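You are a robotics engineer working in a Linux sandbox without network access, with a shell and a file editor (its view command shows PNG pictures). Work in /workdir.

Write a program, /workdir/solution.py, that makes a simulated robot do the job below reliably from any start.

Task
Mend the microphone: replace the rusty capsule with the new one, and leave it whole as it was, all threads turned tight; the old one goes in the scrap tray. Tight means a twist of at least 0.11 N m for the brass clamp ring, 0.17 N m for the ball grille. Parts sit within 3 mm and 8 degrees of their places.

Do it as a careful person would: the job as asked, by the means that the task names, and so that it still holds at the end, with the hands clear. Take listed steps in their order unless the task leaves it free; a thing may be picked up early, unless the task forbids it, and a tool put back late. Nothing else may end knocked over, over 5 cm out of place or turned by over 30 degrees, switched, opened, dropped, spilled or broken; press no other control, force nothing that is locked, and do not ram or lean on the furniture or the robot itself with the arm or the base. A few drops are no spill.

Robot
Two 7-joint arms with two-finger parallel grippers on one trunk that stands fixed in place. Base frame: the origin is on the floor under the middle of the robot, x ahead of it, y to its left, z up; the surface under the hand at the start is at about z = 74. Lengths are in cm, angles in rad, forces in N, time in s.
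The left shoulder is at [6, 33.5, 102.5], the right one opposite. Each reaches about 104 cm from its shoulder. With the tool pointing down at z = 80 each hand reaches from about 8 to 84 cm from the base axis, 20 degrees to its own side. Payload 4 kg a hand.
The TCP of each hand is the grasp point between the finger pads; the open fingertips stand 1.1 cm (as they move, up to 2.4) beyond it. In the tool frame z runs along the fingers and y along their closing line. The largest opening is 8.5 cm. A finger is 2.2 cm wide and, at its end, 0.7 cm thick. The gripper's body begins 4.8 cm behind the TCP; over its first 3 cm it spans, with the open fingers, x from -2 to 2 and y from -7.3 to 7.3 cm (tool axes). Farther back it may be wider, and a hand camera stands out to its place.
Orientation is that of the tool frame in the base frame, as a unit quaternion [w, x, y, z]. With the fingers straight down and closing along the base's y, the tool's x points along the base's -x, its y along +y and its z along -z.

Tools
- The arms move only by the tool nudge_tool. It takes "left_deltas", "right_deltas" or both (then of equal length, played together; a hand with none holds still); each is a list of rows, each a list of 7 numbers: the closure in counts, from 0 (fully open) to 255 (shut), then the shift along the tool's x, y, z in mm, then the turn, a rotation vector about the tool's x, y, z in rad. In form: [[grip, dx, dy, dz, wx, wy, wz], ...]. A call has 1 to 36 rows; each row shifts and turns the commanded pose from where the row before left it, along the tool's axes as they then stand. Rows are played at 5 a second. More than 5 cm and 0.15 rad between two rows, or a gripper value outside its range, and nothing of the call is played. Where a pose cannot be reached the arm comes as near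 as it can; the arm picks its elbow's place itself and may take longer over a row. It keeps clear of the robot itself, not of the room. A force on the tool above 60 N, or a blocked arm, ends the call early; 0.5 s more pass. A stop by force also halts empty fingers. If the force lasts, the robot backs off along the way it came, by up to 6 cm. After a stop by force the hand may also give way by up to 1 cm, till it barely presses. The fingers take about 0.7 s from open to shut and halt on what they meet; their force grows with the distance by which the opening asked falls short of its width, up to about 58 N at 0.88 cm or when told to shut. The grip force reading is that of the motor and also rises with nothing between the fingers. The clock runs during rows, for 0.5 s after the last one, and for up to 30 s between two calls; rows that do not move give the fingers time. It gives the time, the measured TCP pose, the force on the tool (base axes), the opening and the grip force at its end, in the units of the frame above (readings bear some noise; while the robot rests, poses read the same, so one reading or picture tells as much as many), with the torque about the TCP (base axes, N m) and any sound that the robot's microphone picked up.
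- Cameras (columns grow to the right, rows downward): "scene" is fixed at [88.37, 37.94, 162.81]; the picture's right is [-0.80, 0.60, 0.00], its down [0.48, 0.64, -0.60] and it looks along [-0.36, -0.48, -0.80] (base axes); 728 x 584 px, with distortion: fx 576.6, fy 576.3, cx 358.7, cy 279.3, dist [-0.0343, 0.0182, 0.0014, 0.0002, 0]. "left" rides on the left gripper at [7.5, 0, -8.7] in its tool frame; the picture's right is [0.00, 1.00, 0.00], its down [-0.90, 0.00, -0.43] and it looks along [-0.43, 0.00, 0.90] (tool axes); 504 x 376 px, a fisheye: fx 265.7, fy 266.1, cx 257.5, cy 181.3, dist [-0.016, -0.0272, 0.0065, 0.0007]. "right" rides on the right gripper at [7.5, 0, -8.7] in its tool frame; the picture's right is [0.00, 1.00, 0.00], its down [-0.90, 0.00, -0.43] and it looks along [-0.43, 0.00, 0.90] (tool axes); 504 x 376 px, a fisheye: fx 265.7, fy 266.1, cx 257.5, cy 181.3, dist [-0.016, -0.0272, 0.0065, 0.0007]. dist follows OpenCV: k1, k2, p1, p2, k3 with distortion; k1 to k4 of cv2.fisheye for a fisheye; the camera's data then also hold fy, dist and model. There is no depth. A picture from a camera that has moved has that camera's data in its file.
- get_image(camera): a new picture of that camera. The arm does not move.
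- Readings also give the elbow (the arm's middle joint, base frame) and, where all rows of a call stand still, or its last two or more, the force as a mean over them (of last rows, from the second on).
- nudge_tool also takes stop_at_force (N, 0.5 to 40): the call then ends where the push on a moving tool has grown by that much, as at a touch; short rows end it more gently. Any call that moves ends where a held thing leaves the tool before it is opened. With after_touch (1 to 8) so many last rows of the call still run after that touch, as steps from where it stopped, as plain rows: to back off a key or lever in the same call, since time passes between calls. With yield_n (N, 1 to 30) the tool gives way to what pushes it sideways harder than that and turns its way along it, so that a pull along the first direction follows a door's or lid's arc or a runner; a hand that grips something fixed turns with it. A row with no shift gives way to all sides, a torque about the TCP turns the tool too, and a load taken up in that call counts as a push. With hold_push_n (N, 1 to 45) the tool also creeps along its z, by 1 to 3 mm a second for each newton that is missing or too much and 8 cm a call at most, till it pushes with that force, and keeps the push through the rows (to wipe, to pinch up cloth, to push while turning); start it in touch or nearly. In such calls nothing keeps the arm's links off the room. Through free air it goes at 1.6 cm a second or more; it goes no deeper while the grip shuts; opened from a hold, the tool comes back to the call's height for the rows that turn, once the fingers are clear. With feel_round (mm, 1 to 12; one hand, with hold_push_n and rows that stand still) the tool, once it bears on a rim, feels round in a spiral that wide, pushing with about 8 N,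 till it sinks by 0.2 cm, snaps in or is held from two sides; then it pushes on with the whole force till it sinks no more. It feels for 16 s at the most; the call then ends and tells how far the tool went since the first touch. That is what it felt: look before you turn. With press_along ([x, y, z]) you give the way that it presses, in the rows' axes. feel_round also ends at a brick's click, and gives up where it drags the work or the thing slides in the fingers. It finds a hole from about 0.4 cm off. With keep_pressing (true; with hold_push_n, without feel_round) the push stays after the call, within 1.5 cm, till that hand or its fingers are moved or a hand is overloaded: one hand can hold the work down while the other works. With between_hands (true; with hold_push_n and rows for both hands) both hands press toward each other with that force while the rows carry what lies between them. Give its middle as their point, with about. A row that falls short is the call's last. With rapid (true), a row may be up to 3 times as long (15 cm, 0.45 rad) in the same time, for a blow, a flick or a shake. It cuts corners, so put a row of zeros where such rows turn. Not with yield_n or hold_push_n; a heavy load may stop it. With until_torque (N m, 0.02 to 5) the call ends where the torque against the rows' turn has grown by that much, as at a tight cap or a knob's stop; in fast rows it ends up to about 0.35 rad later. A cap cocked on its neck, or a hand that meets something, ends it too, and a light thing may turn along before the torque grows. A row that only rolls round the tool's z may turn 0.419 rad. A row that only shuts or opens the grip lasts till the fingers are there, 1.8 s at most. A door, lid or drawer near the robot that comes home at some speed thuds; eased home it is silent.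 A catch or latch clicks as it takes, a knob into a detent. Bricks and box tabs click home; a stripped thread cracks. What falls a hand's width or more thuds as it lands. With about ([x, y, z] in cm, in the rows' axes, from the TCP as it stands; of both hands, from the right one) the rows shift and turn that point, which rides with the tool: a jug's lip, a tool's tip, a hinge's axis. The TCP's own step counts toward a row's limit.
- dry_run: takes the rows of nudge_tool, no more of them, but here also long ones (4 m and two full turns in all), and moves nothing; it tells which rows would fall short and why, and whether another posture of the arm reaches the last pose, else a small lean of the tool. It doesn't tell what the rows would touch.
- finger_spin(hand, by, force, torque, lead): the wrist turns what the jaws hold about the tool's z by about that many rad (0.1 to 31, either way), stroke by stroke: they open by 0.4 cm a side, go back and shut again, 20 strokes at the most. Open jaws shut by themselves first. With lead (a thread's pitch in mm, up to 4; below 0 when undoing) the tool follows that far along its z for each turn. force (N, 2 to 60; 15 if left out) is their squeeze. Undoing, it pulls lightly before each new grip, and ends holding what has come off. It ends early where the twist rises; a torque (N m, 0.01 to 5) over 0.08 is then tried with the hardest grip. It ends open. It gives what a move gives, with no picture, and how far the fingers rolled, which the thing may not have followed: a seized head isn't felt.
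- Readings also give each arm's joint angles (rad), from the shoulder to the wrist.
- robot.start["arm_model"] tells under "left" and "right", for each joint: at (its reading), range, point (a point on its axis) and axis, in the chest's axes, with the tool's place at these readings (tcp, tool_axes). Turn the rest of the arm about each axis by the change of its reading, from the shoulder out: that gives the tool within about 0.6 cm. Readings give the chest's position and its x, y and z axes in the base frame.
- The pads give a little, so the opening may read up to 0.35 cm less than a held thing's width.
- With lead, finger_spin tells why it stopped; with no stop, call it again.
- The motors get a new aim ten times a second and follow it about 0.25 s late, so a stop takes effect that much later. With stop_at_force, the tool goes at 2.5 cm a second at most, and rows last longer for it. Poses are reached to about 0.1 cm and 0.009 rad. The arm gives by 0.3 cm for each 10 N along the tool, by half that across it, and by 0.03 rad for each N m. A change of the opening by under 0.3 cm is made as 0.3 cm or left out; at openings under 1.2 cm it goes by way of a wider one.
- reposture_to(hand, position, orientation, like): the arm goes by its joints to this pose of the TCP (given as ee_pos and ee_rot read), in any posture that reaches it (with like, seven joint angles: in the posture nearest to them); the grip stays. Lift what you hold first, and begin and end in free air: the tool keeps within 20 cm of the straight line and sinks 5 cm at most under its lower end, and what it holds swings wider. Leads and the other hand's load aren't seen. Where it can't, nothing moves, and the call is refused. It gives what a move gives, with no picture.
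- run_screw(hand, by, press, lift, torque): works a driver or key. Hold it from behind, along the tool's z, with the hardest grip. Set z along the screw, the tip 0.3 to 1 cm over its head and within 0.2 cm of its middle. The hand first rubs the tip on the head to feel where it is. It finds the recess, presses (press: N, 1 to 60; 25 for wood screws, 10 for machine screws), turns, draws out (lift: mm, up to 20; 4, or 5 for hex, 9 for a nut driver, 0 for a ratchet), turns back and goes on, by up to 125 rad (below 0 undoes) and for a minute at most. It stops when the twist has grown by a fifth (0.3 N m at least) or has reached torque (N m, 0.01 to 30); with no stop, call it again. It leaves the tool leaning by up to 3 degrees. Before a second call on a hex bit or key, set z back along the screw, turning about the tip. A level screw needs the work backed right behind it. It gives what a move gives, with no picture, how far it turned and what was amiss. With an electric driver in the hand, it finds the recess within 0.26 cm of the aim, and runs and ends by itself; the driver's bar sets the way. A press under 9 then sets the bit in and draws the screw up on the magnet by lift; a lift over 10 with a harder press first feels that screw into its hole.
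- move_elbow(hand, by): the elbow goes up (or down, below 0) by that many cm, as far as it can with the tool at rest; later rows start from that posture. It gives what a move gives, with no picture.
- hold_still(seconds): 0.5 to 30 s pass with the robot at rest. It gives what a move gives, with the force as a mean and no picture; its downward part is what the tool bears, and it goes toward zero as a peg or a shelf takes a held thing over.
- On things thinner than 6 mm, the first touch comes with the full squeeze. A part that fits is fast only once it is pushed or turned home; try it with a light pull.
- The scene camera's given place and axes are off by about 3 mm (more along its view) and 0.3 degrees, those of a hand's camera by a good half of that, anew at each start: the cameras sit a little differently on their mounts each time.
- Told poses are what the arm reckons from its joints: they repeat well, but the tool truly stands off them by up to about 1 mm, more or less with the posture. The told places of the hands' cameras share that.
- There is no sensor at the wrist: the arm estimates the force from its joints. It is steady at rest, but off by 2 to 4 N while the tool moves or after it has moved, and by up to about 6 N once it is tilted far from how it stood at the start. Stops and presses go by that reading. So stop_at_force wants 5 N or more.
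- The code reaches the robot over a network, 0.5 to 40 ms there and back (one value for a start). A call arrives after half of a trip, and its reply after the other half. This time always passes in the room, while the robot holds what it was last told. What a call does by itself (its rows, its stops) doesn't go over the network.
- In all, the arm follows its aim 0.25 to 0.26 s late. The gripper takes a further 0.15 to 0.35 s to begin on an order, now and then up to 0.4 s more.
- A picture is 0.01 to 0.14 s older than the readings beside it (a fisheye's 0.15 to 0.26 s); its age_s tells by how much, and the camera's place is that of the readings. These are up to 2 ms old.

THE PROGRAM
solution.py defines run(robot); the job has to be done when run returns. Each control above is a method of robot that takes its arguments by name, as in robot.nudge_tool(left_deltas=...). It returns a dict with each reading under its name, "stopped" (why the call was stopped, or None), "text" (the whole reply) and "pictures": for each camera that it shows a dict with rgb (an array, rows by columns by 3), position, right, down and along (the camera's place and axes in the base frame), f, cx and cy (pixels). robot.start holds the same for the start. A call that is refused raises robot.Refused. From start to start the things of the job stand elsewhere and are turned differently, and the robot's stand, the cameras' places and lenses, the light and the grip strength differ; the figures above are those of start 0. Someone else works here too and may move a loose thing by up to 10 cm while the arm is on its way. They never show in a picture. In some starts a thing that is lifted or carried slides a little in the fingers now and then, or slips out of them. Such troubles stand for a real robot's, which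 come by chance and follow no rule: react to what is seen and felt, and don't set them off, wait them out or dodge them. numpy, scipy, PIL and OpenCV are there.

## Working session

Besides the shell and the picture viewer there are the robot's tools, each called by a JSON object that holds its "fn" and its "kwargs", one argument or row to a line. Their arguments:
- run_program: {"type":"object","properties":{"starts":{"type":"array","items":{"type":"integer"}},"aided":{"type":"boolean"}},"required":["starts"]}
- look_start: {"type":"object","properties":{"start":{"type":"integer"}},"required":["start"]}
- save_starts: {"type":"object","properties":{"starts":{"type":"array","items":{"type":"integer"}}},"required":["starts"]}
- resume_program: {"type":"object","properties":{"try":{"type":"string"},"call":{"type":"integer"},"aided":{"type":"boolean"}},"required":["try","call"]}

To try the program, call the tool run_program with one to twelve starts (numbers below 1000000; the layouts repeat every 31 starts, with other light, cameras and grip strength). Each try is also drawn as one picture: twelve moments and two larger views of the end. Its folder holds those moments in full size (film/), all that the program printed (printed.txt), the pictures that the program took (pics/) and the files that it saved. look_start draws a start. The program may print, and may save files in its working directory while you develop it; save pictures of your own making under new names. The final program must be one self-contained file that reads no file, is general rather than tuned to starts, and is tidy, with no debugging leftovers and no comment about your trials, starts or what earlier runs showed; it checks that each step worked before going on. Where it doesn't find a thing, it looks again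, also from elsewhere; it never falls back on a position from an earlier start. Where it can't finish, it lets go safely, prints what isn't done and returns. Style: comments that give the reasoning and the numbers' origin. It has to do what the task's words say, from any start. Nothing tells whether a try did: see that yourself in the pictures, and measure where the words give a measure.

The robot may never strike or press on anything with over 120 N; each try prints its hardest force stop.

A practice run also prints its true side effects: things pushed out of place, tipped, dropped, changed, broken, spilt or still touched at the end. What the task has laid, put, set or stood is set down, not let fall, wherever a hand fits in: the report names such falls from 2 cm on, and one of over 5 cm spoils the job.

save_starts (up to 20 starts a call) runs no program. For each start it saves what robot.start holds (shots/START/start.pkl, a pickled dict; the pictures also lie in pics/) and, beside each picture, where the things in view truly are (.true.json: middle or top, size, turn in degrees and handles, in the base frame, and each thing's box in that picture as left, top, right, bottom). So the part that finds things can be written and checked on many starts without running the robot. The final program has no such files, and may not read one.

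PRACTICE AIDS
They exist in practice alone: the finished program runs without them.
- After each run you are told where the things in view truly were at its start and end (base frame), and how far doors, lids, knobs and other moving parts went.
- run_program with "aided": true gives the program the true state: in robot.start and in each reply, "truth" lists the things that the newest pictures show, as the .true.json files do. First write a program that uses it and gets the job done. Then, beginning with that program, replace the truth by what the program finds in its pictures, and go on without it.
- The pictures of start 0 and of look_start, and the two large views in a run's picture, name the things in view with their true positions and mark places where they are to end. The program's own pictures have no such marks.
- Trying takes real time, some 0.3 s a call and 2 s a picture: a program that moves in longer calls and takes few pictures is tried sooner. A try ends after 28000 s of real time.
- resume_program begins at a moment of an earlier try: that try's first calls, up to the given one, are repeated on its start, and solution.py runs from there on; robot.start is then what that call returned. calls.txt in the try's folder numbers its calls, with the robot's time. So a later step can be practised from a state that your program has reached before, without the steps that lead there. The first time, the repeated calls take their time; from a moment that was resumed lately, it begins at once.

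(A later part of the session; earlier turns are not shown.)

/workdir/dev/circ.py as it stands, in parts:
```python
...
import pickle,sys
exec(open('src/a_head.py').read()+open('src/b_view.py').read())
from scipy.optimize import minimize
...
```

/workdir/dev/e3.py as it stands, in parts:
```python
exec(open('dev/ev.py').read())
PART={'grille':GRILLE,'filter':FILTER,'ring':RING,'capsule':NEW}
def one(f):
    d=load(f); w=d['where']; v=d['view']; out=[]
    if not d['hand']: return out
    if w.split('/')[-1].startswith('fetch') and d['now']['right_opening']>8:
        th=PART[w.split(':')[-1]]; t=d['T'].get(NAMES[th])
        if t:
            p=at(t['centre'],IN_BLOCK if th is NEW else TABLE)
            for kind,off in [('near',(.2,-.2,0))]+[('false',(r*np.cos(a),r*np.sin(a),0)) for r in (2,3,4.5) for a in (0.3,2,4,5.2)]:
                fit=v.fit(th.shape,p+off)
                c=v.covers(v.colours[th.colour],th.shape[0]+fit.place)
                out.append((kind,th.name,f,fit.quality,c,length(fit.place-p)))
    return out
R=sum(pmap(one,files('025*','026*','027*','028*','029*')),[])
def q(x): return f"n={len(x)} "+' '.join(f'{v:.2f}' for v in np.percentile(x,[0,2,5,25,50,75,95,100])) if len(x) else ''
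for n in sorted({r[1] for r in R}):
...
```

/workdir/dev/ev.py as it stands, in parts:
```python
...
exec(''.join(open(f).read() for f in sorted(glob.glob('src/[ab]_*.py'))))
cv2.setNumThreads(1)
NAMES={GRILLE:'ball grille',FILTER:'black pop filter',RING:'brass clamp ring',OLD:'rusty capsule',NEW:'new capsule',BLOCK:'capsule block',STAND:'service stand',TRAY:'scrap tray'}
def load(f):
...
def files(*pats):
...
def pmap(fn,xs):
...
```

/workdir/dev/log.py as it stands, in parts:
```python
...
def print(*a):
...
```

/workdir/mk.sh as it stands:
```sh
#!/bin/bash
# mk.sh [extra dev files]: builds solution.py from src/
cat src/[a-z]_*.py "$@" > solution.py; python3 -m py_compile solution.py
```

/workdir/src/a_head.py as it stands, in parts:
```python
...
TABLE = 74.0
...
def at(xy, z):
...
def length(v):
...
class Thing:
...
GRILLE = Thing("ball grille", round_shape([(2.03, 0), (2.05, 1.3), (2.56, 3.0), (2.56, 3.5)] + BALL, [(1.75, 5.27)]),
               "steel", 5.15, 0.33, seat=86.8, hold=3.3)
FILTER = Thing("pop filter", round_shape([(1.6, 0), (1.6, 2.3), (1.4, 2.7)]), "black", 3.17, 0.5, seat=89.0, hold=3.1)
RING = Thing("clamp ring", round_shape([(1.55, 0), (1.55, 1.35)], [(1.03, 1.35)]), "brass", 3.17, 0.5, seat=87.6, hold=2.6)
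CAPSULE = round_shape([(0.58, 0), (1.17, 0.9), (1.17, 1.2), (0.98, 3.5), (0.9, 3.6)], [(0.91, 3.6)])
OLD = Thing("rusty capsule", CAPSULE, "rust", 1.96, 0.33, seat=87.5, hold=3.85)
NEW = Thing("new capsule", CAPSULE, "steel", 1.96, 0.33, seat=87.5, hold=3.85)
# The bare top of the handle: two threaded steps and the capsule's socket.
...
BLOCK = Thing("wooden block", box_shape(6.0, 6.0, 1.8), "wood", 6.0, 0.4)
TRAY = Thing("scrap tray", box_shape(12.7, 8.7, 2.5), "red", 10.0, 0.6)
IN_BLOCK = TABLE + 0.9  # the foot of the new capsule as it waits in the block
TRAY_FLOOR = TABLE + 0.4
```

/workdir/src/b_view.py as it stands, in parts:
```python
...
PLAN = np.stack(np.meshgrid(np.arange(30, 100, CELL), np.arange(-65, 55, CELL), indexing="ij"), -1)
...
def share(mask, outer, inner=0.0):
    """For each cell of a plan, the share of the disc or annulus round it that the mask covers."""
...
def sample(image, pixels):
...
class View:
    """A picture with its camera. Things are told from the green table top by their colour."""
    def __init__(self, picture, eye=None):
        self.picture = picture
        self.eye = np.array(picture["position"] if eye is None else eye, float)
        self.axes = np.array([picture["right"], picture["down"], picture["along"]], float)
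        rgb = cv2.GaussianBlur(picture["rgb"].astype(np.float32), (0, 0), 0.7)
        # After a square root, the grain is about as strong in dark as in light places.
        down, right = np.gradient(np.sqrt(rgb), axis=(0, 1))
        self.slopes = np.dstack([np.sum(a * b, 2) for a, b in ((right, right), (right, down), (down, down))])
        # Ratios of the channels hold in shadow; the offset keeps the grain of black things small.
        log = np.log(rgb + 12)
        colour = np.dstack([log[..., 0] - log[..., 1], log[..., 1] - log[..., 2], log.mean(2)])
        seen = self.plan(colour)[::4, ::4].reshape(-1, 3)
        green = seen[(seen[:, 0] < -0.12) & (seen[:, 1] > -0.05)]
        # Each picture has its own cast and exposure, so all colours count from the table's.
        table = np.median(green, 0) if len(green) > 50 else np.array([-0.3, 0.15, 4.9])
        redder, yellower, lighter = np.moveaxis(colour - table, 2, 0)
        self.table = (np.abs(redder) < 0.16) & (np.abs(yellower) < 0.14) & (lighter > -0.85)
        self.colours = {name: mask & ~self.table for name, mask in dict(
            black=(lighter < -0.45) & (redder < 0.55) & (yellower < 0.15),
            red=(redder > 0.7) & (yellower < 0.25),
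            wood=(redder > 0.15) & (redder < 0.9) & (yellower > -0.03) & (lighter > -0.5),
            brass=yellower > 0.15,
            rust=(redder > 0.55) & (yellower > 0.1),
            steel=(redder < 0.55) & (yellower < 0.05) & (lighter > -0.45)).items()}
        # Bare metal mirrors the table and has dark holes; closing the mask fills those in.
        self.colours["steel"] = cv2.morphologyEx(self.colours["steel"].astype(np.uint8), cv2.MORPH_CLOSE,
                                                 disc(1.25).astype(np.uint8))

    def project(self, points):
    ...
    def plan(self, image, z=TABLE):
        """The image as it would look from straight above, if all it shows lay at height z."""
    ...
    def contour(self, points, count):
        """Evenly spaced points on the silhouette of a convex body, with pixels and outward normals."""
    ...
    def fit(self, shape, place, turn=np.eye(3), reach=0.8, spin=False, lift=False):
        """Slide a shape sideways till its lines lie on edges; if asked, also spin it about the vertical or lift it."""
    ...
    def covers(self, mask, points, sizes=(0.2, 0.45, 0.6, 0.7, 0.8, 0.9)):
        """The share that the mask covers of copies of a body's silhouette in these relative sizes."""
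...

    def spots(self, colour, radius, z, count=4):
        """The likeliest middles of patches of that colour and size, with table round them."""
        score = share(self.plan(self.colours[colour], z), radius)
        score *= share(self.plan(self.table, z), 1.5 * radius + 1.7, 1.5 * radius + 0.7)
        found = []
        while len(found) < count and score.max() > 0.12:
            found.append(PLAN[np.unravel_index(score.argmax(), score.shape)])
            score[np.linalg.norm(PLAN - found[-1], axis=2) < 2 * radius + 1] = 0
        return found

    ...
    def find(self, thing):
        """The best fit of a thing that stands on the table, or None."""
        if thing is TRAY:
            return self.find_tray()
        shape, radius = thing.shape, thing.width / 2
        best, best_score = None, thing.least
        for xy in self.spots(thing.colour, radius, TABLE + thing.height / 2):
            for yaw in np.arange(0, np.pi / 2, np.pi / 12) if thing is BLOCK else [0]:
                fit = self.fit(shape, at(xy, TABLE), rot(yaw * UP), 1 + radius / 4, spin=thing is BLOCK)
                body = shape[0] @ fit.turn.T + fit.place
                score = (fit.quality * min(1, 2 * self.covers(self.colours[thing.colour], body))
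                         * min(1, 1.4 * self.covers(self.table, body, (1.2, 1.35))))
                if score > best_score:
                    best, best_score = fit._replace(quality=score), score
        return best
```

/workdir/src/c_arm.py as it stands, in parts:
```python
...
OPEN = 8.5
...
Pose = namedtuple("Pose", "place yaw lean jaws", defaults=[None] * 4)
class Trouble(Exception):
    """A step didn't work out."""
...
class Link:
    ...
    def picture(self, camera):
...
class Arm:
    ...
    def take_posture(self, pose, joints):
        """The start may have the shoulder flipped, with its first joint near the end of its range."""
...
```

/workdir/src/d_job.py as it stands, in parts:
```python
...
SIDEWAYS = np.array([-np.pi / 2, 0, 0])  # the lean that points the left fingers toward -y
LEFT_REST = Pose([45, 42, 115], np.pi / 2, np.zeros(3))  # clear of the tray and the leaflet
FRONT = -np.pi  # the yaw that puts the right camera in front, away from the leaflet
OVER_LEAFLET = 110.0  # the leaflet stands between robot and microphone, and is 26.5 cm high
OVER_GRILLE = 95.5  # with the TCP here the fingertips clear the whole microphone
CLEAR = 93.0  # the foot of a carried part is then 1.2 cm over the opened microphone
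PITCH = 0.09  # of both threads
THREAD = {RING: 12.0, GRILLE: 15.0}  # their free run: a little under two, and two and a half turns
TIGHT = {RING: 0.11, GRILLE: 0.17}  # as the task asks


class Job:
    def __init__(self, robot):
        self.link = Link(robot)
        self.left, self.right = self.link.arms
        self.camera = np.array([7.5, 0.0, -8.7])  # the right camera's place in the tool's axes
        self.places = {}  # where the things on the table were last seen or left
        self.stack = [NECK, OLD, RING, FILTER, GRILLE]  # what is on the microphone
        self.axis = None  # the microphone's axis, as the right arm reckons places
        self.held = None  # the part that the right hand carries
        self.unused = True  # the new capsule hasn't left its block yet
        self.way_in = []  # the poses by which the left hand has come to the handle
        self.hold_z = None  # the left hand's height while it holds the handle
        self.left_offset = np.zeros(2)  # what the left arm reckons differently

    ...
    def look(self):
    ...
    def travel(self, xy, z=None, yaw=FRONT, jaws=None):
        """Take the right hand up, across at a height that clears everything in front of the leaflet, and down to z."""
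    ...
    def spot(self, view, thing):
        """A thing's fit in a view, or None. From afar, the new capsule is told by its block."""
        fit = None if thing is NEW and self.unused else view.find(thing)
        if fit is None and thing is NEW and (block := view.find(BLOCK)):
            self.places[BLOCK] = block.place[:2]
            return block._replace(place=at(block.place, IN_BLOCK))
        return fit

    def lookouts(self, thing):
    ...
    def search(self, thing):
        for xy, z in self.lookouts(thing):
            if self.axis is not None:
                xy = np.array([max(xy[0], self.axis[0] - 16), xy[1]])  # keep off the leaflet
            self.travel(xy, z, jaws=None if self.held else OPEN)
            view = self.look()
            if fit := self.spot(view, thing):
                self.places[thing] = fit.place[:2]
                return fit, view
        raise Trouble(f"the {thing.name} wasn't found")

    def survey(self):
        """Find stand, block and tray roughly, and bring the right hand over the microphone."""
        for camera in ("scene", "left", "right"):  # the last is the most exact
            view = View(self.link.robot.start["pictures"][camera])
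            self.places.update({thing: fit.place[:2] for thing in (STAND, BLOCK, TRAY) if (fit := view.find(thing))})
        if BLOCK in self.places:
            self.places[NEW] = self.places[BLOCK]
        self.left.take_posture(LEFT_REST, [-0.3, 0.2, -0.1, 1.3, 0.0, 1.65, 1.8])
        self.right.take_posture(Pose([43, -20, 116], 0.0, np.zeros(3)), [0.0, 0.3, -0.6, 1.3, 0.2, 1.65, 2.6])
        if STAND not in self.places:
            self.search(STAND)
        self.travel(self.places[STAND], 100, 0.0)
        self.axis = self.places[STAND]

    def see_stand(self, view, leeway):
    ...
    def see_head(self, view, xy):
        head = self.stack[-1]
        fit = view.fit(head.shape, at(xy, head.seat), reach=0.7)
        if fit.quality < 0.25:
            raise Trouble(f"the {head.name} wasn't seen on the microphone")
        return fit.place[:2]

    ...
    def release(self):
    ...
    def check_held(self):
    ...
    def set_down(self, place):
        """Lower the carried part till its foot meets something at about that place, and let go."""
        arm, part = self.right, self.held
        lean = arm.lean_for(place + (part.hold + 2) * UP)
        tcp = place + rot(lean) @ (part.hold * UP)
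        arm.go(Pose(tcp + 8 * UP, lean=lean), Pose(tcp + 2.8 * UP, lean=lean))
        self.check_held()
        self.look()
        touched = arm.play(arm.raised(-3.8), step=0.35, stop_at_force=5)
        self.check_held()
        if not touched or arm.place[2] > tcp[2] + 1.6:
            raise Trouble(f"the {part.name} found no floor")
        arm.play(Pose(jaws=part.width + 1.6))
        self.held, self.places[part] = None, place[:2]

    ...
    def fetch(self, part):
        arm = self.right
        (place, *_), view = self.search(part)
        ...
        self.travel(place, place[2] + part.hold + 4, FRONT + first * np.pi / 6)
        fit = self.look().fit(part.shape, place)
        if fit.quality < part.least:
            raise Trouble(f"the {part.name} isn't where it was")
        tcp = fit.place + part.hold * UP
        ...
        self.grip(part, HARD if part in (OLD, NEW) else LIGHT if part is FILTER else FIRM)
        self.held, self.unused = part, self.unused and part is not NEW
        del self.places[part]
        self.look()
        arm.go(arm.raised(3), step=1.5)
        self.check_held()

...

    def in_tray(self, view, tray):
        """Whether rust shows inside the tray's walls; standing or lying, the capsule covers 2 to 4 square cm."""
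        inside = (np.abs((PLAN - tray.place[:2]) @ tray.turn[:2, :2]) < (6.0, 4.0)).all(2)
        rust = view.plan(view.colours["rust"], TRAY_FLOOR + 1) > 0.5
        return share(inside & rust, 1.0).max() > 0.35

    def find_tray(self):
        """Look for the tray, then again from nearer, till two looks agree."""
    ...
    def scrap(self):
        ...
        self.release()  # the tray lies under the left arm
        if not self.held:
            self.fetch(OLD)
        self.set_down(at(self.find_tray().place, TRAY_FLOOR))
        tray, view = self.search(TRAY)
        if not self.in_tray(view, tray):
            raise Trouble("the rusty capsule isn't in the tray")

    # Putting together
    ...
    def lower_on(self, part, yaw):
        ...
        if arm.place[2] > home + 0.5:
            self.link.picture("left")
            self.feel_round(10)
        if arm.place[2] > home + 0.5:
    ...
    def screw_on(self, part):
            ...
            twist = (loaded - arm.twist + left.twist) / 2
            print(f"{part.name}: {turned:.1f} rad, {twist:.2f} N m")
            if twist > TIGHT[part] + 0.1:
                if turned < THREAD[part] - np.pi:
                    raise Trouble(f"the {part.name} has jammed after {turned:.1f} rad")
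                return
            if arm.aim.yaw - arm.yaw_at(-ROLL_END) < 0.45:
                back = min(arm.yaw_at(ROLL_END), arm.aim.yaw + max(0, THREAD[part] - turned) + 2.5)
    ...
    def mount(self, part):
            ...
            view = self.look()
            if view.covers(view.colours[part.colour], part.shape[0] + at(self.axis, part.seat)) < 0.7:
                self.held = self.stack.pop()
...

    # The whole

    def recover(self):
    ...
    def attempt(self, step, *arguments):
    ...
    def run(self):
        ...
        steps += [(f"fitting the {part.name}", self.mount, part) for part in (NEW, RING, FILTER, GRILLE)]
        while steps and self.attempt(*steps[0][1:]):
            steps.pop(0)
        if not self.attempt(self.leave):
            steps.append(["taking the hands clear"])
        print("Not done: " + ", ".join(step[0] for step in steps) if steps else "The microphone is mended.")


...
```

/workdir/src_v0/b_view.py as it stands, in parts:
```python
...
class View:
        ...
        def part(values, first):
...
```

View /workdir/v/a.png

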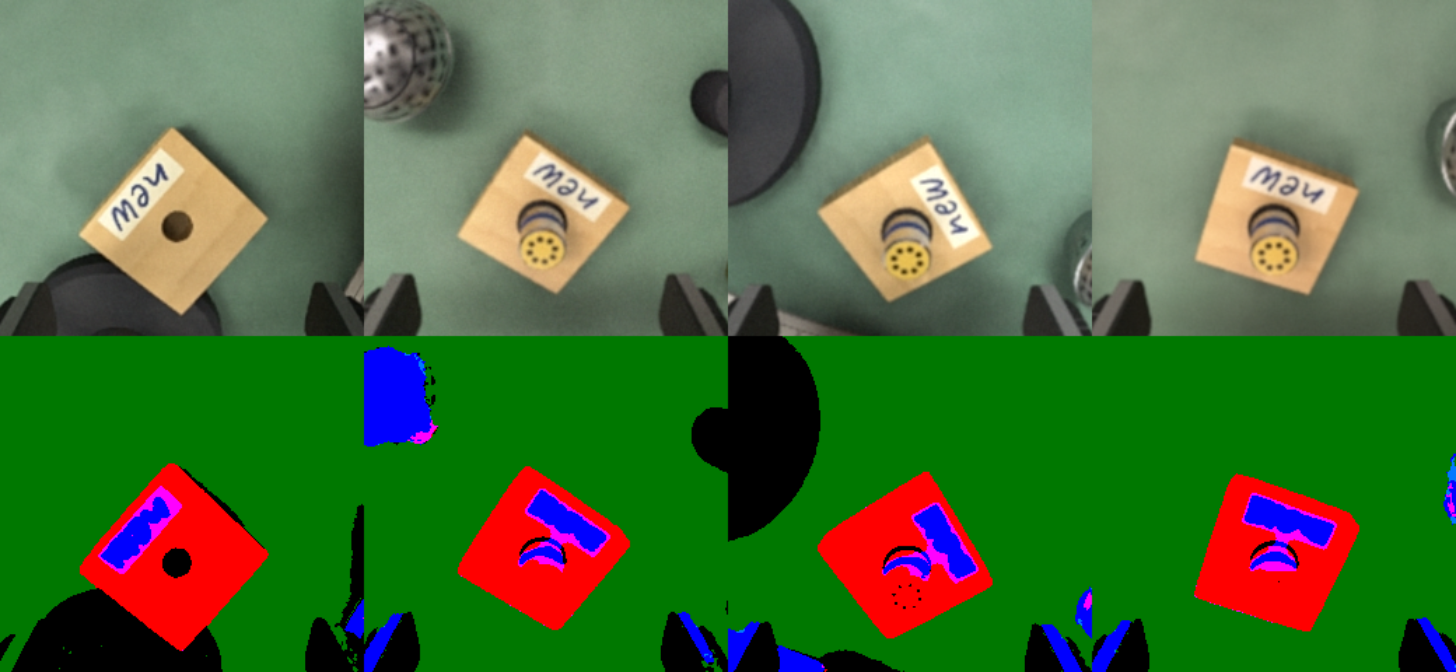

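```bash
cd /workdir && cat > dev/e4.py <<'EOF'
exec(open('dev/ev.py').read().replace("cv2.setNumThreads","exec(open('src/b_view.py').read().replace('self.table = (','self.raw=(redder,yellower,lighter); self.table = ('));cv2.setNumThreads"))
def one(f):
    d=load(f); w=d['where']; v=d['view']; out=[]
    if not d['hand'] or 'fetch' not in w or (d['now']['right_opening']<8): return out
    for name,shape in (('new capsule',CAPSULE[1]),('capsule block',None),('brass clamp ring',RING.shape[0])):
        t=d['T'].get(name)
        if not t or t['centre'][2]>78 or t['tilt']>5: continue
        if name=='capsule block':
            P=at(t['centre'],75.8)+np.array([[2.2*np.cos(a),2.2*np.sin(a),0] for a in np.linspace(0,6.28,30)]); px=v.project(P)
        else:
            P=shape+at(t['centre'],t['centre'][2]-1.8 if name=='new capsule' else TABLE); _,px,_=v.contour(P,24)
            px=(px.mean(0)+np.multiply.outer((.2,.45,.6,.7,.8,.9),px-px.mean(0))).reshape(-1,2)
        if px.min()<0 or px[:,1].max()>230 or px[:,0].max()>500: continue
        out.append((name,w.endswith('search'),[float(np.median(sample(r,px[None]))) for r in v.raw]))
    return out
R=sum(pmap(one,files('025*','027*','028*','029*')),[])
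def q(x): return f"n={len(x)} "+' '.join(f'{v:.2f}' for v in np.percentile(x,[0,5,25,50,75,95,100])) if len(x) else ''
for n in sorted({r[0] for r in R}):
  for far in (True,False):
    X=np.array([r[2] for r in R if r[:2]==(n,far)])
    print(n,'far' if far else 'near')
    for i,k in enumerate(('red','yel','light')): print('   ',k,q(X[:,i]))
EOF
python3 dev/e4.py
```

```text
brass clamp ring far
    red n=106 0.21 0.23 0.26 0.27 0.29 0.31 0.33
    yel n=106 0.27 0.30 0.33 0.36 0.39 0.41 0.46
    light n=106 -0.83 -0.78 -0.65 -0.56 -0.40 -0.27 -0.12
brass clamp ring near
    red n=51 0.18 0.19 0.21 0.24 0.29 0.33 0.34
    yel n=51 0.28 0.37 0.43 0.48 0.49 0.53 0.54
    light n=51 -0.81 -0.79 -0.72 -0.59 -0.41 -0.28 -0.17
capsule block far
    red n=164 0.21 0.24 0.30 0.34 0.36 0.37 0.38
    yel n=164 0.08 0.12 0.15 0.18 0.18 0.21 0.24
    light n=164 0.07 0.15 0.28 0.34 0.41 0.44 0.50
capsule block near
    red n=97 0.23 0.28 0.32 0.34 0.35 0.36 0.37
    yel n=97 0.08 0.15 0.16 0.16 0.17 0.19 0.20
    light n=97 0.20 0.23 0.28 0.31 0.42 0.46 0.51
new capsule far
    red n=80 0.25 0.26 0.31 0.34 0.35 0.36 0.36
    yel n=80 0.39 0.44 0.52 0.52 0.54 0.56 0.57
    light n=80 -0.03 0.02 0.08 0.11 0.13 0.17 0.19
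new capsule near
    red n=63 0.24 0.29 0.33 0.34 0.34 0.36 0.37
    yel n=63 0.31 0.33 0.37 0.39 0.41 0.46 0.56
    light n=63 0.10 0.15 0.18 0.21 0.24 0.27 0.30
```

```bash
cd /workdir && python3 - <<'EOF'
import re
p='src/b_view.py'; s=open(p).read()
s=s.replace("""            brass=yellower > 0.15,
""","""            brass=yellower > 0.15,
            gold=(yellower > 0.27) & (lighter > -0.25),
""")
s=s.replace('''    def spots(self,''','''    def coloured(self, thing, place, turn=np.eye(3)):
        """The share of a thing's silhouette at that place that has its colour."""
        return self.covers(self.colours[thing.colour], thing.shape[0] @ turn.T + place)

    def spots(self,''')
s=s.replace("""                body = shape[0] @ fit.turn.T + fit.place
                score = (fit.quality * min(1, 2 * self.covers(self.colours[thing.colour], body))
                         * min(1, 1.4 * self.covers(self.table, body, (1.2, 1.35))))
""","""                alone = self.covers(self.table, shape[0] @ fit.turn.T + fit.place, (1.2, 1.35))
                score = fit.quality * min(1, 2 * self.coloured(thing, fit.place, fit.turn)) * min(1, 1.4 * alone)
""")
open(p,'w').write(s)
p='src/a_head.py'; s=open(p).read()
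s=s.replace('NEW = Thing("new capsule", CAPSULE, "steel"','NEW = Thing("new capsule", CAPSULE, "gold"')
open(p,'w').write(s)
EOF
python3 dev/e3.py | grep -A4 "new capsule"
cat > dev/e5.py <<'EOF'
exec(open('dev/ev.py').read())
def one(f):
    d=load(f); w=d['where']; v=d['view']
    if d['hand'] and (d['tcp'][2]<90 or d['now']['right_opening']<8): return
    if not d['hand'] and d['pic']['model']=='fisheye': return
    b=v.find(BLOCK)
    if not b: return
    t=d['T'].get('new capsule'); tb=d['T'].get('capsule block')
    if not tb: return
    inb=bool(t and length(np.array(t['centre'][:2])-tb['centre'][:2])<.5 and t['centre'][2]<77 and t['tilt']<10)
    least,NEW.least=NEW.least,.05; fn=v.find(NEW); NEW.least=least
    return f,d['hand'],inb,v.coloured(NEW,at(b.place,IN_BLOCK)),length(b.place[:2]-tb['centre'][:2]),fn.quality if fn else 0, w
R=[r for r in pmap(one,files('027*','028*','029*')) if r]
def q(x): return f"n={len(x)} "+' '.join(f'{v:.2f}' for v in np.percentile(x,[0,2,5,25,50,75,95,100])) if len(x) else ''
for h in (True,False):
  for i in (True,False):
    X=[r for r in R if r[1]==h and r[2]==i]
    print('hand',h,'in block',i,q([r[3] for r in X]),'| find NEW',q([r[5] for r in X]))
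    print('   ',[(r[0],round(r[3],2),round(r[4],1),r[6]) for r in sorted(X,key=lambda r:r[3]*(1 if i else -1))[:4]])
EOF
python3 dev/e5.py
```

```text
near new capsule
  q n=64 0.00 0.29 0.30 0.44 0.49 0.52 0.55 0.56
  c n=64 0.00 0.28 0.31 0.38 0.40 0.41 0.43 0.45
  s n=64 0.00 0.22 0.24 0.33 0.38 0.42 0.44 0.48
  low [('runs/029_start163/p162.pkl', 0.0, 0.0), ('runs/028_start146/p103.pkl', 0.29, 0.38), ('runs/028_start146/p113.pkl', 0.3, 0.38), ('runs/028_start145/p114.pkl', 0.31, 0.39)]
false new capsule
  q n=768 0.00 0.03 0.05 0.08 0.17 0.23 0.30 0.39
  c n=768 0.00 0.00 0.00 0.00 0.00 0.04 0.19 0.54
  s n=768 0.00 0.00 0.00 0.00 0.00 0.01 0.08 0.25
near pop filter
hand True in block True n=465 0.00 0.19 0.23 0.31 0.37 0.47 0.65 0.74 | find NEW n=465 0.00 0.00 0.00 0.00 0.08 0.11 0.19 0.51
    [('runs/028_start148/p106.pkl', 0.0, 0.3, 'scrap/search'), ('runs/028_start152/p111.pkl', 0.0, 0.2, 'scrap/fetch:capsule/search'), ('runs/028_start152/p143.pkl', 0.0, 0.2, 'scrap/fetch:capsule/search'), ('runs/029_start162/p085.pkl', 0.0, 0.2, '')]
hand True in block False n=90 0.00 0.00 0.00 0.00 0.00 0.01 0.02 0.02 | find NEW n=90 0.00 0.00 0.00 0.00 0.00 0.10 0.32 0.60
    [('runs/029_start163/p160.pkl', 0.02, 0.4, 'fetch:capsule/search'), ('runs/029_start158/p158.pkl', 0.02, 0.1, ''), ('runs/028_start153/p184.pkl', 0.02, 0.2, 'mount:filter/fetch:filter/search'), ('runs/029_start165/p181.pkl', 0.02, 0.3, '')]
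hand False in block True n=13 0.16 0.16 0.16 0.16 0.16 0.21 0.43 0.44 | find NEW n=13 0.00 0.01 0.03 0.09 0.09 0.09 0.15 0.24
    [('runs/028_start152/p105.pkl', 0.16, 0.3, ''), ('runs/028_start152/p121.pkl', 0.16, 0.3, ''), ('runs/028_start152/p089.pkl', 0.16, 0.4, ''), ('runs/028_start152/p153.pkl', 0.16, 0.3, '')]
hand False in block False n=7 0.00 0.00 0.00 0.00 0.01 0.02 0.03 0.03 | find NEW n=7 0.00 0.00 0.00 0.00 0.00 0.16 0.34 0.38
    [('runs/028_start141/p135.pkl', 0.03, 0.3, ''), ('runs/028_start145/p138.pkl', 0.03, 0.4, ''), ('runs/028_start153/p177.pkl', 0.02, 0.5, ''), ('runs/028_start147/p189.pkl', 0.01, 1.8, '')]
```

```bash
cd /workdir && cat > dev/e4.py <<'EOF'
exec(open('dev/ev.py').read().replace("cv2.setNumThreads","exec(open('src/b_view.py').read().replace('self.table = (','self.raw=(redder,yellower,lighter); self.table = ('));cv2.setNumThreads"))
def one(f):
    d=load(f); w=d['where']; v=d['view']; out=[]
    if not d['hand'] or (d['now']['right_opening']<8): return out
    t=d['T'].get('rusty capsule')
    if not t or t['tilt']>5 or 78<t['centre'][2]: return out
    P=CAPSULE[0]+at(t['centre'],t['centre'][2]-1.8); _,px,_=v.contour(P,24)
    px=(px.mean(0)+np.multiply.outer((.2,.45,.6,.7,.8,.9),px-px.mean(0))).reshape(-1,2)
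    if px.min()<0 or px[:,1].max()>230 or px[:,0].max()>500: return out
    r,y,l=[sample(r,px[None]) for r in v.raw]
    out.append([np.median(r),np.median(y),np.median(l),((r>.55)&(y>.1)).mean(),((r>.4)&(y>.1)).mean(),((r>.35)&(y>.05)&(l<-.3)).mean()])
    return out
R=np.array(sum(pmap(one,files('025*','027*','028*','029*')),[]))
def q(x): return f"n={len(x)} "+' '.join(f'{v:.2f}' for v in np.percentile(x,[0,5,25,50,75,95,100])) if len(x) else ''
for i in range(6): print(q(R[:,i]))
EOF
python3 dev/e4.py
```

```text
n=151 0.19 0.21 0.56 0.92 1.03 1.11 1.31
n=151 -0.15 -0.14 0.07 0.25 0.28 0.31 0.32
n=151 -1.34 -1.14 -1.04 -0.89 -0.59 -0.51 -0.48
n=151 0.00 0.00 0.39 0.65 0.70 0.76 0.81
n=151 0.00 0.00 0.45 0.74 0.80 0.88 0.92
n=151 0.00 0.00 0.52 0.79 0.85 0.92 0.98
```

```bash
cd /workdir && python3 - <<'EOF'
def sub(p,pairs):
    s=open(p).read()
    for a,b in pairs:
        assert s.count(a)==1,(p,a,s.count(a))
        s=s.replace(a,b)
    open(p,'w').write(s)
sub('src/b_view.py',[("rust=(redder > 0.55) & (yellower > 0.1)","rust=(redder > 0.4) & (yellower > 0.1)")])
sub('src/a_head.py',[('"steel", 5.15, 0.33, seat','"steel", 5.15, 0.24, seat')])
sub('src/d_job.py',[
("""        self.unused = True  # the new capsule hasn't left its block yet
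""",""),
('''        """A thing's fit in a view, or None. From afar, the new capsule is told by its block."""
        fit = None if thing is NEW and self.unused else view.find(thing)
        if fit is None and thing is NEW and (block := view.find(BLOCK)):
            self.places[BLOCK] = block.place[:2]
            return block._replace(place=at(block.place, IN_BLOCK))
        return fit
''','''        """A thing's fit in a view, or None. From afar, the new capsule is told by its block and its gold top."""
        if thing is NEW and (block := view.find(BLOCK)):
            self.places[BLOCK] = block.place[:2]
            if view.coloured(NEW, at(block.place, IN_BLOCK)) > 0.1:
                return block._replace(place=at(block.place, IN_BLOCK))
        return view.find(thing)
'''),
("""        self.check_held()
        self.look()
        touched""","""        self.check_held()
        touched"""),
("""        fit = self.look().fit(part.shape, place)
        if fit.quality < part.least:
""","""        view = self.look()
        fit = view.fit(part.shape, place)
        if fit.quality < SEEN or view.coloured(part, fit.place) < 0.15:
"""),
("""        self.held, self.unused = part, self.unused and part is not NEW
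        del self.places[part]
        self.look()
""","""        self.held = part
        del self.places[part]
"""),
("if fit.quality < 0.25:","if fit.quality < SEEN:"),
('''        """Whether rust shows inside the tray's walls; standing or lying, the capsule covers 2 to 4 square cm."""
        inside = (np.abs((PLAN - tray.place[:2]) @ tray.turn[:2, :2]) < (6.0, 4.0)).all(2)
        rust = view.plan(view.colours["rust"], TRAY_FLOOR + 1) > 0.5
        return share(inside & rust, 1.0).max() > 0.35
''','''        """Whether something inside the tray's walls isn't red; standing or lying, the capsule fills a disc 2 cm wide."""
        inside = (np.abs((PLAN - tray.place[:2]) @ tray.turn[:2, :2]) < (5.8, 3.8)).all(2)
        return share(inside & (view.plan(view.colours["red"], TRAY_FLOOR + 1) < 0.5), 1.0).max() > 0.5
'''),
("""            self.link.picture("left")
""",""),
("""            print(f"{part.name}: {turned:.1f} rad, {twist:.2f} N m")
""",""),
("""                    raise Trouble(f"the {part.name} has jammed after {turned:.1f} rad")
                return
""","""                    raise Trouble(f"the {part.name} has jammed after {turned:.1f} rad")
                return print(f"The {part.name} is tight: {twist:.2f} N m after {turned:.1f} rad.")
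"""),
("if view.covers(view.colours[part.colour], part.shape[0] + at(self.axis, part.seat)) < 0.7:","if view.coloured(part, at(self.axis, part.seat)) < 0.7:"),
("""LEFT_REST = Pose([45, 42, 115], np.pi / 2, np.zeros(3))  # clear of the tray and the leaflet
""","""LEFT_REST = Pose([45, 42, 115], np.pi / 2, np.zeros(3))  # clear of the tray and the leaflet
RIGHT_REST = Pose([43, -20, 116], 0.0, np.zeros(3))
# Postures for these poses with the elbow up and the shoulder's joints in the middle of their ranges.
LEFT_JOINTS = [-0.3, 0.2, -0.1, 1.3, 0.0, 1.65, 1.8]
RIGHT_JOINTS = [0.0, 0.3, -0.6, 1.3, 0.2, 1.65, 2.6]
"""),
("""        self.left.take_posture(LEFT_REST, [-0.3, 0.2, -0.1, 1.3, 0.0, 1.65, 1.8])
        self.right.take_posture(Pose([43, -20, 116], 0.0, np.zeros(3)), [0.0, 0.3, -0.6, 1.3, 0.2, 1.65, 2.6])
""","""        self.left.take_posture(LEFT_REST, LEFT_JOINTS)
        self.right.take_posture(RIGHT_REST, RIGHT_JOINTS)
"""),
("""TIGHT = {RING: 0.11, GRILLE: 0.17}  # as the task asks
""","""TIGHT = {RING: 0.11, GRILLE: 0.17}  # as the task asks
SEEN = 0.2  # the least quality of a fit from close by: a blurred thing gets 0.3, the bare table under 0.1
"""),
("""        while steps and self.attempt(*steps[0][1:]):
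            steps.pop(0)
        if not self.attempt(self.leave):
            steps.append(["taking the hands clear"])
        print("Not done: " + ", ".join(step[0] for step in steps) if steps else "The microphone is mended.")
""","""        undone, blocked = [], False
        for name, step, *arguments in steps:
            if blocked or not self.attempt(step, *arguments):
                undone.append(name)
                # Once the rusty capsule is out, the microphone can be put together wherever that has ended.
                blocked = blocked or step != self.scrap or OLD in self.stack
        if not self.attempt(self.leave):
            undone.append("taking the hands clear")
        print(f"Not done: {', '.join(undone)}." if undone else "The microphone is mended.")
"""),
])
EOF
cat dev/fake.py | head -120
```

```text
# kinematic stand-in: checks row limits and code paths only
import sys,pickle,glob,numpy as np
exec(''.join(open(f).read() for f in sorted(glob.glob('src/[a-z]_*.py'))))
time.sleep=lambda s:0
S=int(sys.argv[1]) if len(sys.argv)>1 else 0
def ctx():
    f,names,part=sys._getframe(1),[],None
    while f:
        names.append(f.f_code.co_name); part=part or f.f_locals.get('part') if isinstance(f.f_locals.get('part'),Thing) or part else None; f=f.f_back
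    return names,part
class Fake:
    class Refused(Exception): pass
    def __init__(s):
        s.start=pickle.load(open(f'shots/{S}/start.pkl','rb')); s.now=dict(s.start); s.t=0; s.n=0; s.pics=0
        s.p={k:np.array(s.start[k+'_ee_pos']) for k in('left','right')}; s.R={k:DOWN.copy() for k in s.p}; s.j7=s.start['right_joint angles'][6]; s.turned=0; s.jaws={k:8.5 for k in s.p}
    def get_image(s,camera): s.pics+=1; s.t+=.4; return {'pictures':s.start['pictures']}
    def reposture_to(s,hand,position,orientation,like):
        s.p[hand]=np.array(position,float); s.R[hand]=Rotation.from_quat(np.roll(orientation,-1)).as_matrix()
        if hand=='right': s.j7=like[6]
        s.now.update({hand+'_ee_pos':list(position),hand+'_ee_rot':list(orientation),'right_joint angles':[0]*6+[s.j7]}); return dict(s.now)
    def hold_still(s,seconds): return s.now
    def nudge_tool(s,**a):
        names,part=ctx(); stopped=None; s.n+=1; s.t+=.6; text=''; tz=0
        if 'scrap' in names: part=OLD
        if 'plug_in' in names: part=NEW
        for k in s.p:
            rows=a.get(k+'_deltas')
            if rows is None: continue
            assert 1<=len(rows)<=36
            for r in rows:
                d,w=np.array(r[1:4])/10,np.array(r[4:])
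                assert 0<=r[0]<=255 and length(d)<=5 and (length(w)<=.15 or (length(d)<=.1 and length(w[:2])<.02 and length(w)<.419)),(names,r)
                s.p[k]=s.p[k]+s.R[k]@d; s.R[k]=s.R[k]@rot(w); s.t+=.2
                j=8.5*(1-r[0]/255)
                if abs(j-s.jaws[k])>.01 and length(d)+length(w)<1e-5: s.t+=.6
                s.jaws[k]=j
                if k=='right':
                    s.j7-=w[2]; assert abs(s.j7)<3.06,(names,s.j7)
                    if 'stop_at_force' in a and ('set_down' in names or 'lower_on' in names):
                        floor=(part.seat+.1 if 'lower_on' in names else TRAY_FLOOR if 'scrap' in names else TABLE)+part.hold
                        if s.p[k][2]<floor: stopped='force'; break
                    if 'until_torque' in a:
                        s.turned+=w[2]
                        if s.turned>THREAD[part]+.5: stopped='torque'; s.turned=0; break
            W=HANDLE_WIDTH if k=='left' else part.width if part else 0
            if k=='right' and 'screw_on' in names and s.turned==0 and s.jaws[k]<W: tz=.4
            s.now.update({k+'_ee_pos':list(s.p[k]),k+'_ee_rot':list(np.roll(Rotation.from_matrix(s.R[k]).as_quat(),1)),k+'_opening':max(W,s.jaws[k]),k+'_finger_force':50*(s.jaws[k]<W),k+'_torque':[0,0,2*tz]})
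        if len(a)>=2 and 'unplug' in names: text='heard: pop'
        if 'push_home' in names: text='heard: snap'
        s.now.update({'right_joint angles':[0]*6+[s.j7],'stopped':stopped,'text':text}); return dict(s.now)
_init=View.__init__; _cache={}
def init(self,pic,eye=None):
    if id(pic) not in _cache: _init(self,pic); _cache[id(pic)]=dict(self.__dict__)
    self.__dict__.update(_cache[id(pic)]); self.eye=self.eye.copy()
View.__init__=init
_fit=View.fit
def fit(self,shape,place,turn=np.eye(3),*a,**k):
    return _fit(self,shape,place,turn,*a,**k) if sys._getframe(1).f_code.co_name=='find' else Fit(np.array(place,float),turn,.9)
View.fit=fit
_find=View.find; _fc={}
def find(self,t):
    if t in (STAND,BLOCK,TRAY):
        k=(id(self.picture),t)
        if k not in _fc: _fc[k]=_find(self,t)
        return _fc[k] or Fit(at(job.places.get(t,(60,0)),74),np.eye(3),.9)
    return Fit(at(job.places[t],74),np.eye(3),.9)
View.find=find; Job.in_tray=lambda *a: True; _cov=View.covers; View.covers=lambda s,*a: 1. if sys._getframe(1).f_code.co_name=='mount' else _cov(s,*a)
r=Fake(); job=Job(r); job.run(); print('ok',r.n,'calls',r.pics,'pictures',round(r.t),'s')
```

```bash
cd /workdir && python3 - <<'EOF'
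def sub(p,pairs):
    s=open(p).read()
    for a,b in pairs:
        assert s.count(a)==1,(p,a,s.count(a))
        s=s.replace(a,b)
    open(p,'w').write(s)
sub('src/d_job.py',[
('''    def in_tray(self, view, tray):
        """Whether something inside the tray's walls isn't red; standing or lying, the capsule fills a disc 2 cm wide."""
''','''    def in_tray(self):
        """Whether something inside the tray's walls isn't red; standing or lying, the capsule fills a disc 2 cm wide."""
        tray, view = self.search(TRAY)
'''),
("""        if not self.held:
            self.fetch(OLD)
        self.set_down(at(self.find_tray().place, TRAY_FLOOR))
        tray, view = self.search(TRAY)
        if not self.in_tray(view, tray):
""","""        if not self.held:
            if self.in_tray():
                return
            self.fetch(OLD)
        self.set_down(at(self.find_tray().place, TRAY_FLOOR))
        if not self.in_tray():
"""),
("""    # The whole
""",'''    def inspect(self):
        """Let go of the handle, and see that the microphone stands by itself."""
        self.travel(self.axis, jaws=OPEN)
        self.release()
        view = self.look()
        self.see_head(view, self.see_stand(view, 1.0).place)

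    # The whole
'''),
("""        undone, blocked = [], False
""","""        steps += [("leaving the microphone in its stand", self.inspect)]
        undone, blocked = [], False
"""),
])
sub('dev/fake.py',[("View.covers=lambda s,*a: 1. if sys._getframe(1).f_code.co_name=='mount' else _cov(s,*a)","_col=View.coloured; View.coloured=lambda s,*a: 1. if sys._getframe(1).f_code.co_name!='find' else _col(s,*a)")])
EOF
for s in 0 5 13; do python3 dev/fake.py $s; done; ls shots | tr '\n' ' '
```

```text
The clamp ring is tight: 0.40 N m after 12.6 rad.
The ball grille is tight: 0.40 N m after 15.6 rad.
The microphone is mended.
ok 148 calls 29 pictures 331 s
The clamp ring is tight: 0.40 N m after 12.6 rad.
The ball grille is tight: 0.40 N m after 15.6 rad.
The microphone is mended.
ok 148 calls 29 pictures 329 s
The clamp ring is tight: 0.40 N m after 12.6 rad.
The ball grille is tight: 0.40 N m after 15.6 rad.
The microphone is mended.
ok 148 calls 29 pictures 333 s
0 1 10 11 12 13 14 15 16 17 18 19 2 20 21 22 23 24 25 26 27 28 29 3 30 4 5 6 7 8 9 
```

```bash
cd /workdir && ./mk.sh && cp solution.py /tmp/sol_030.py && mkdir -p keep && cp solution.py keep/sol_030.py
```

```text
(no output)
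```

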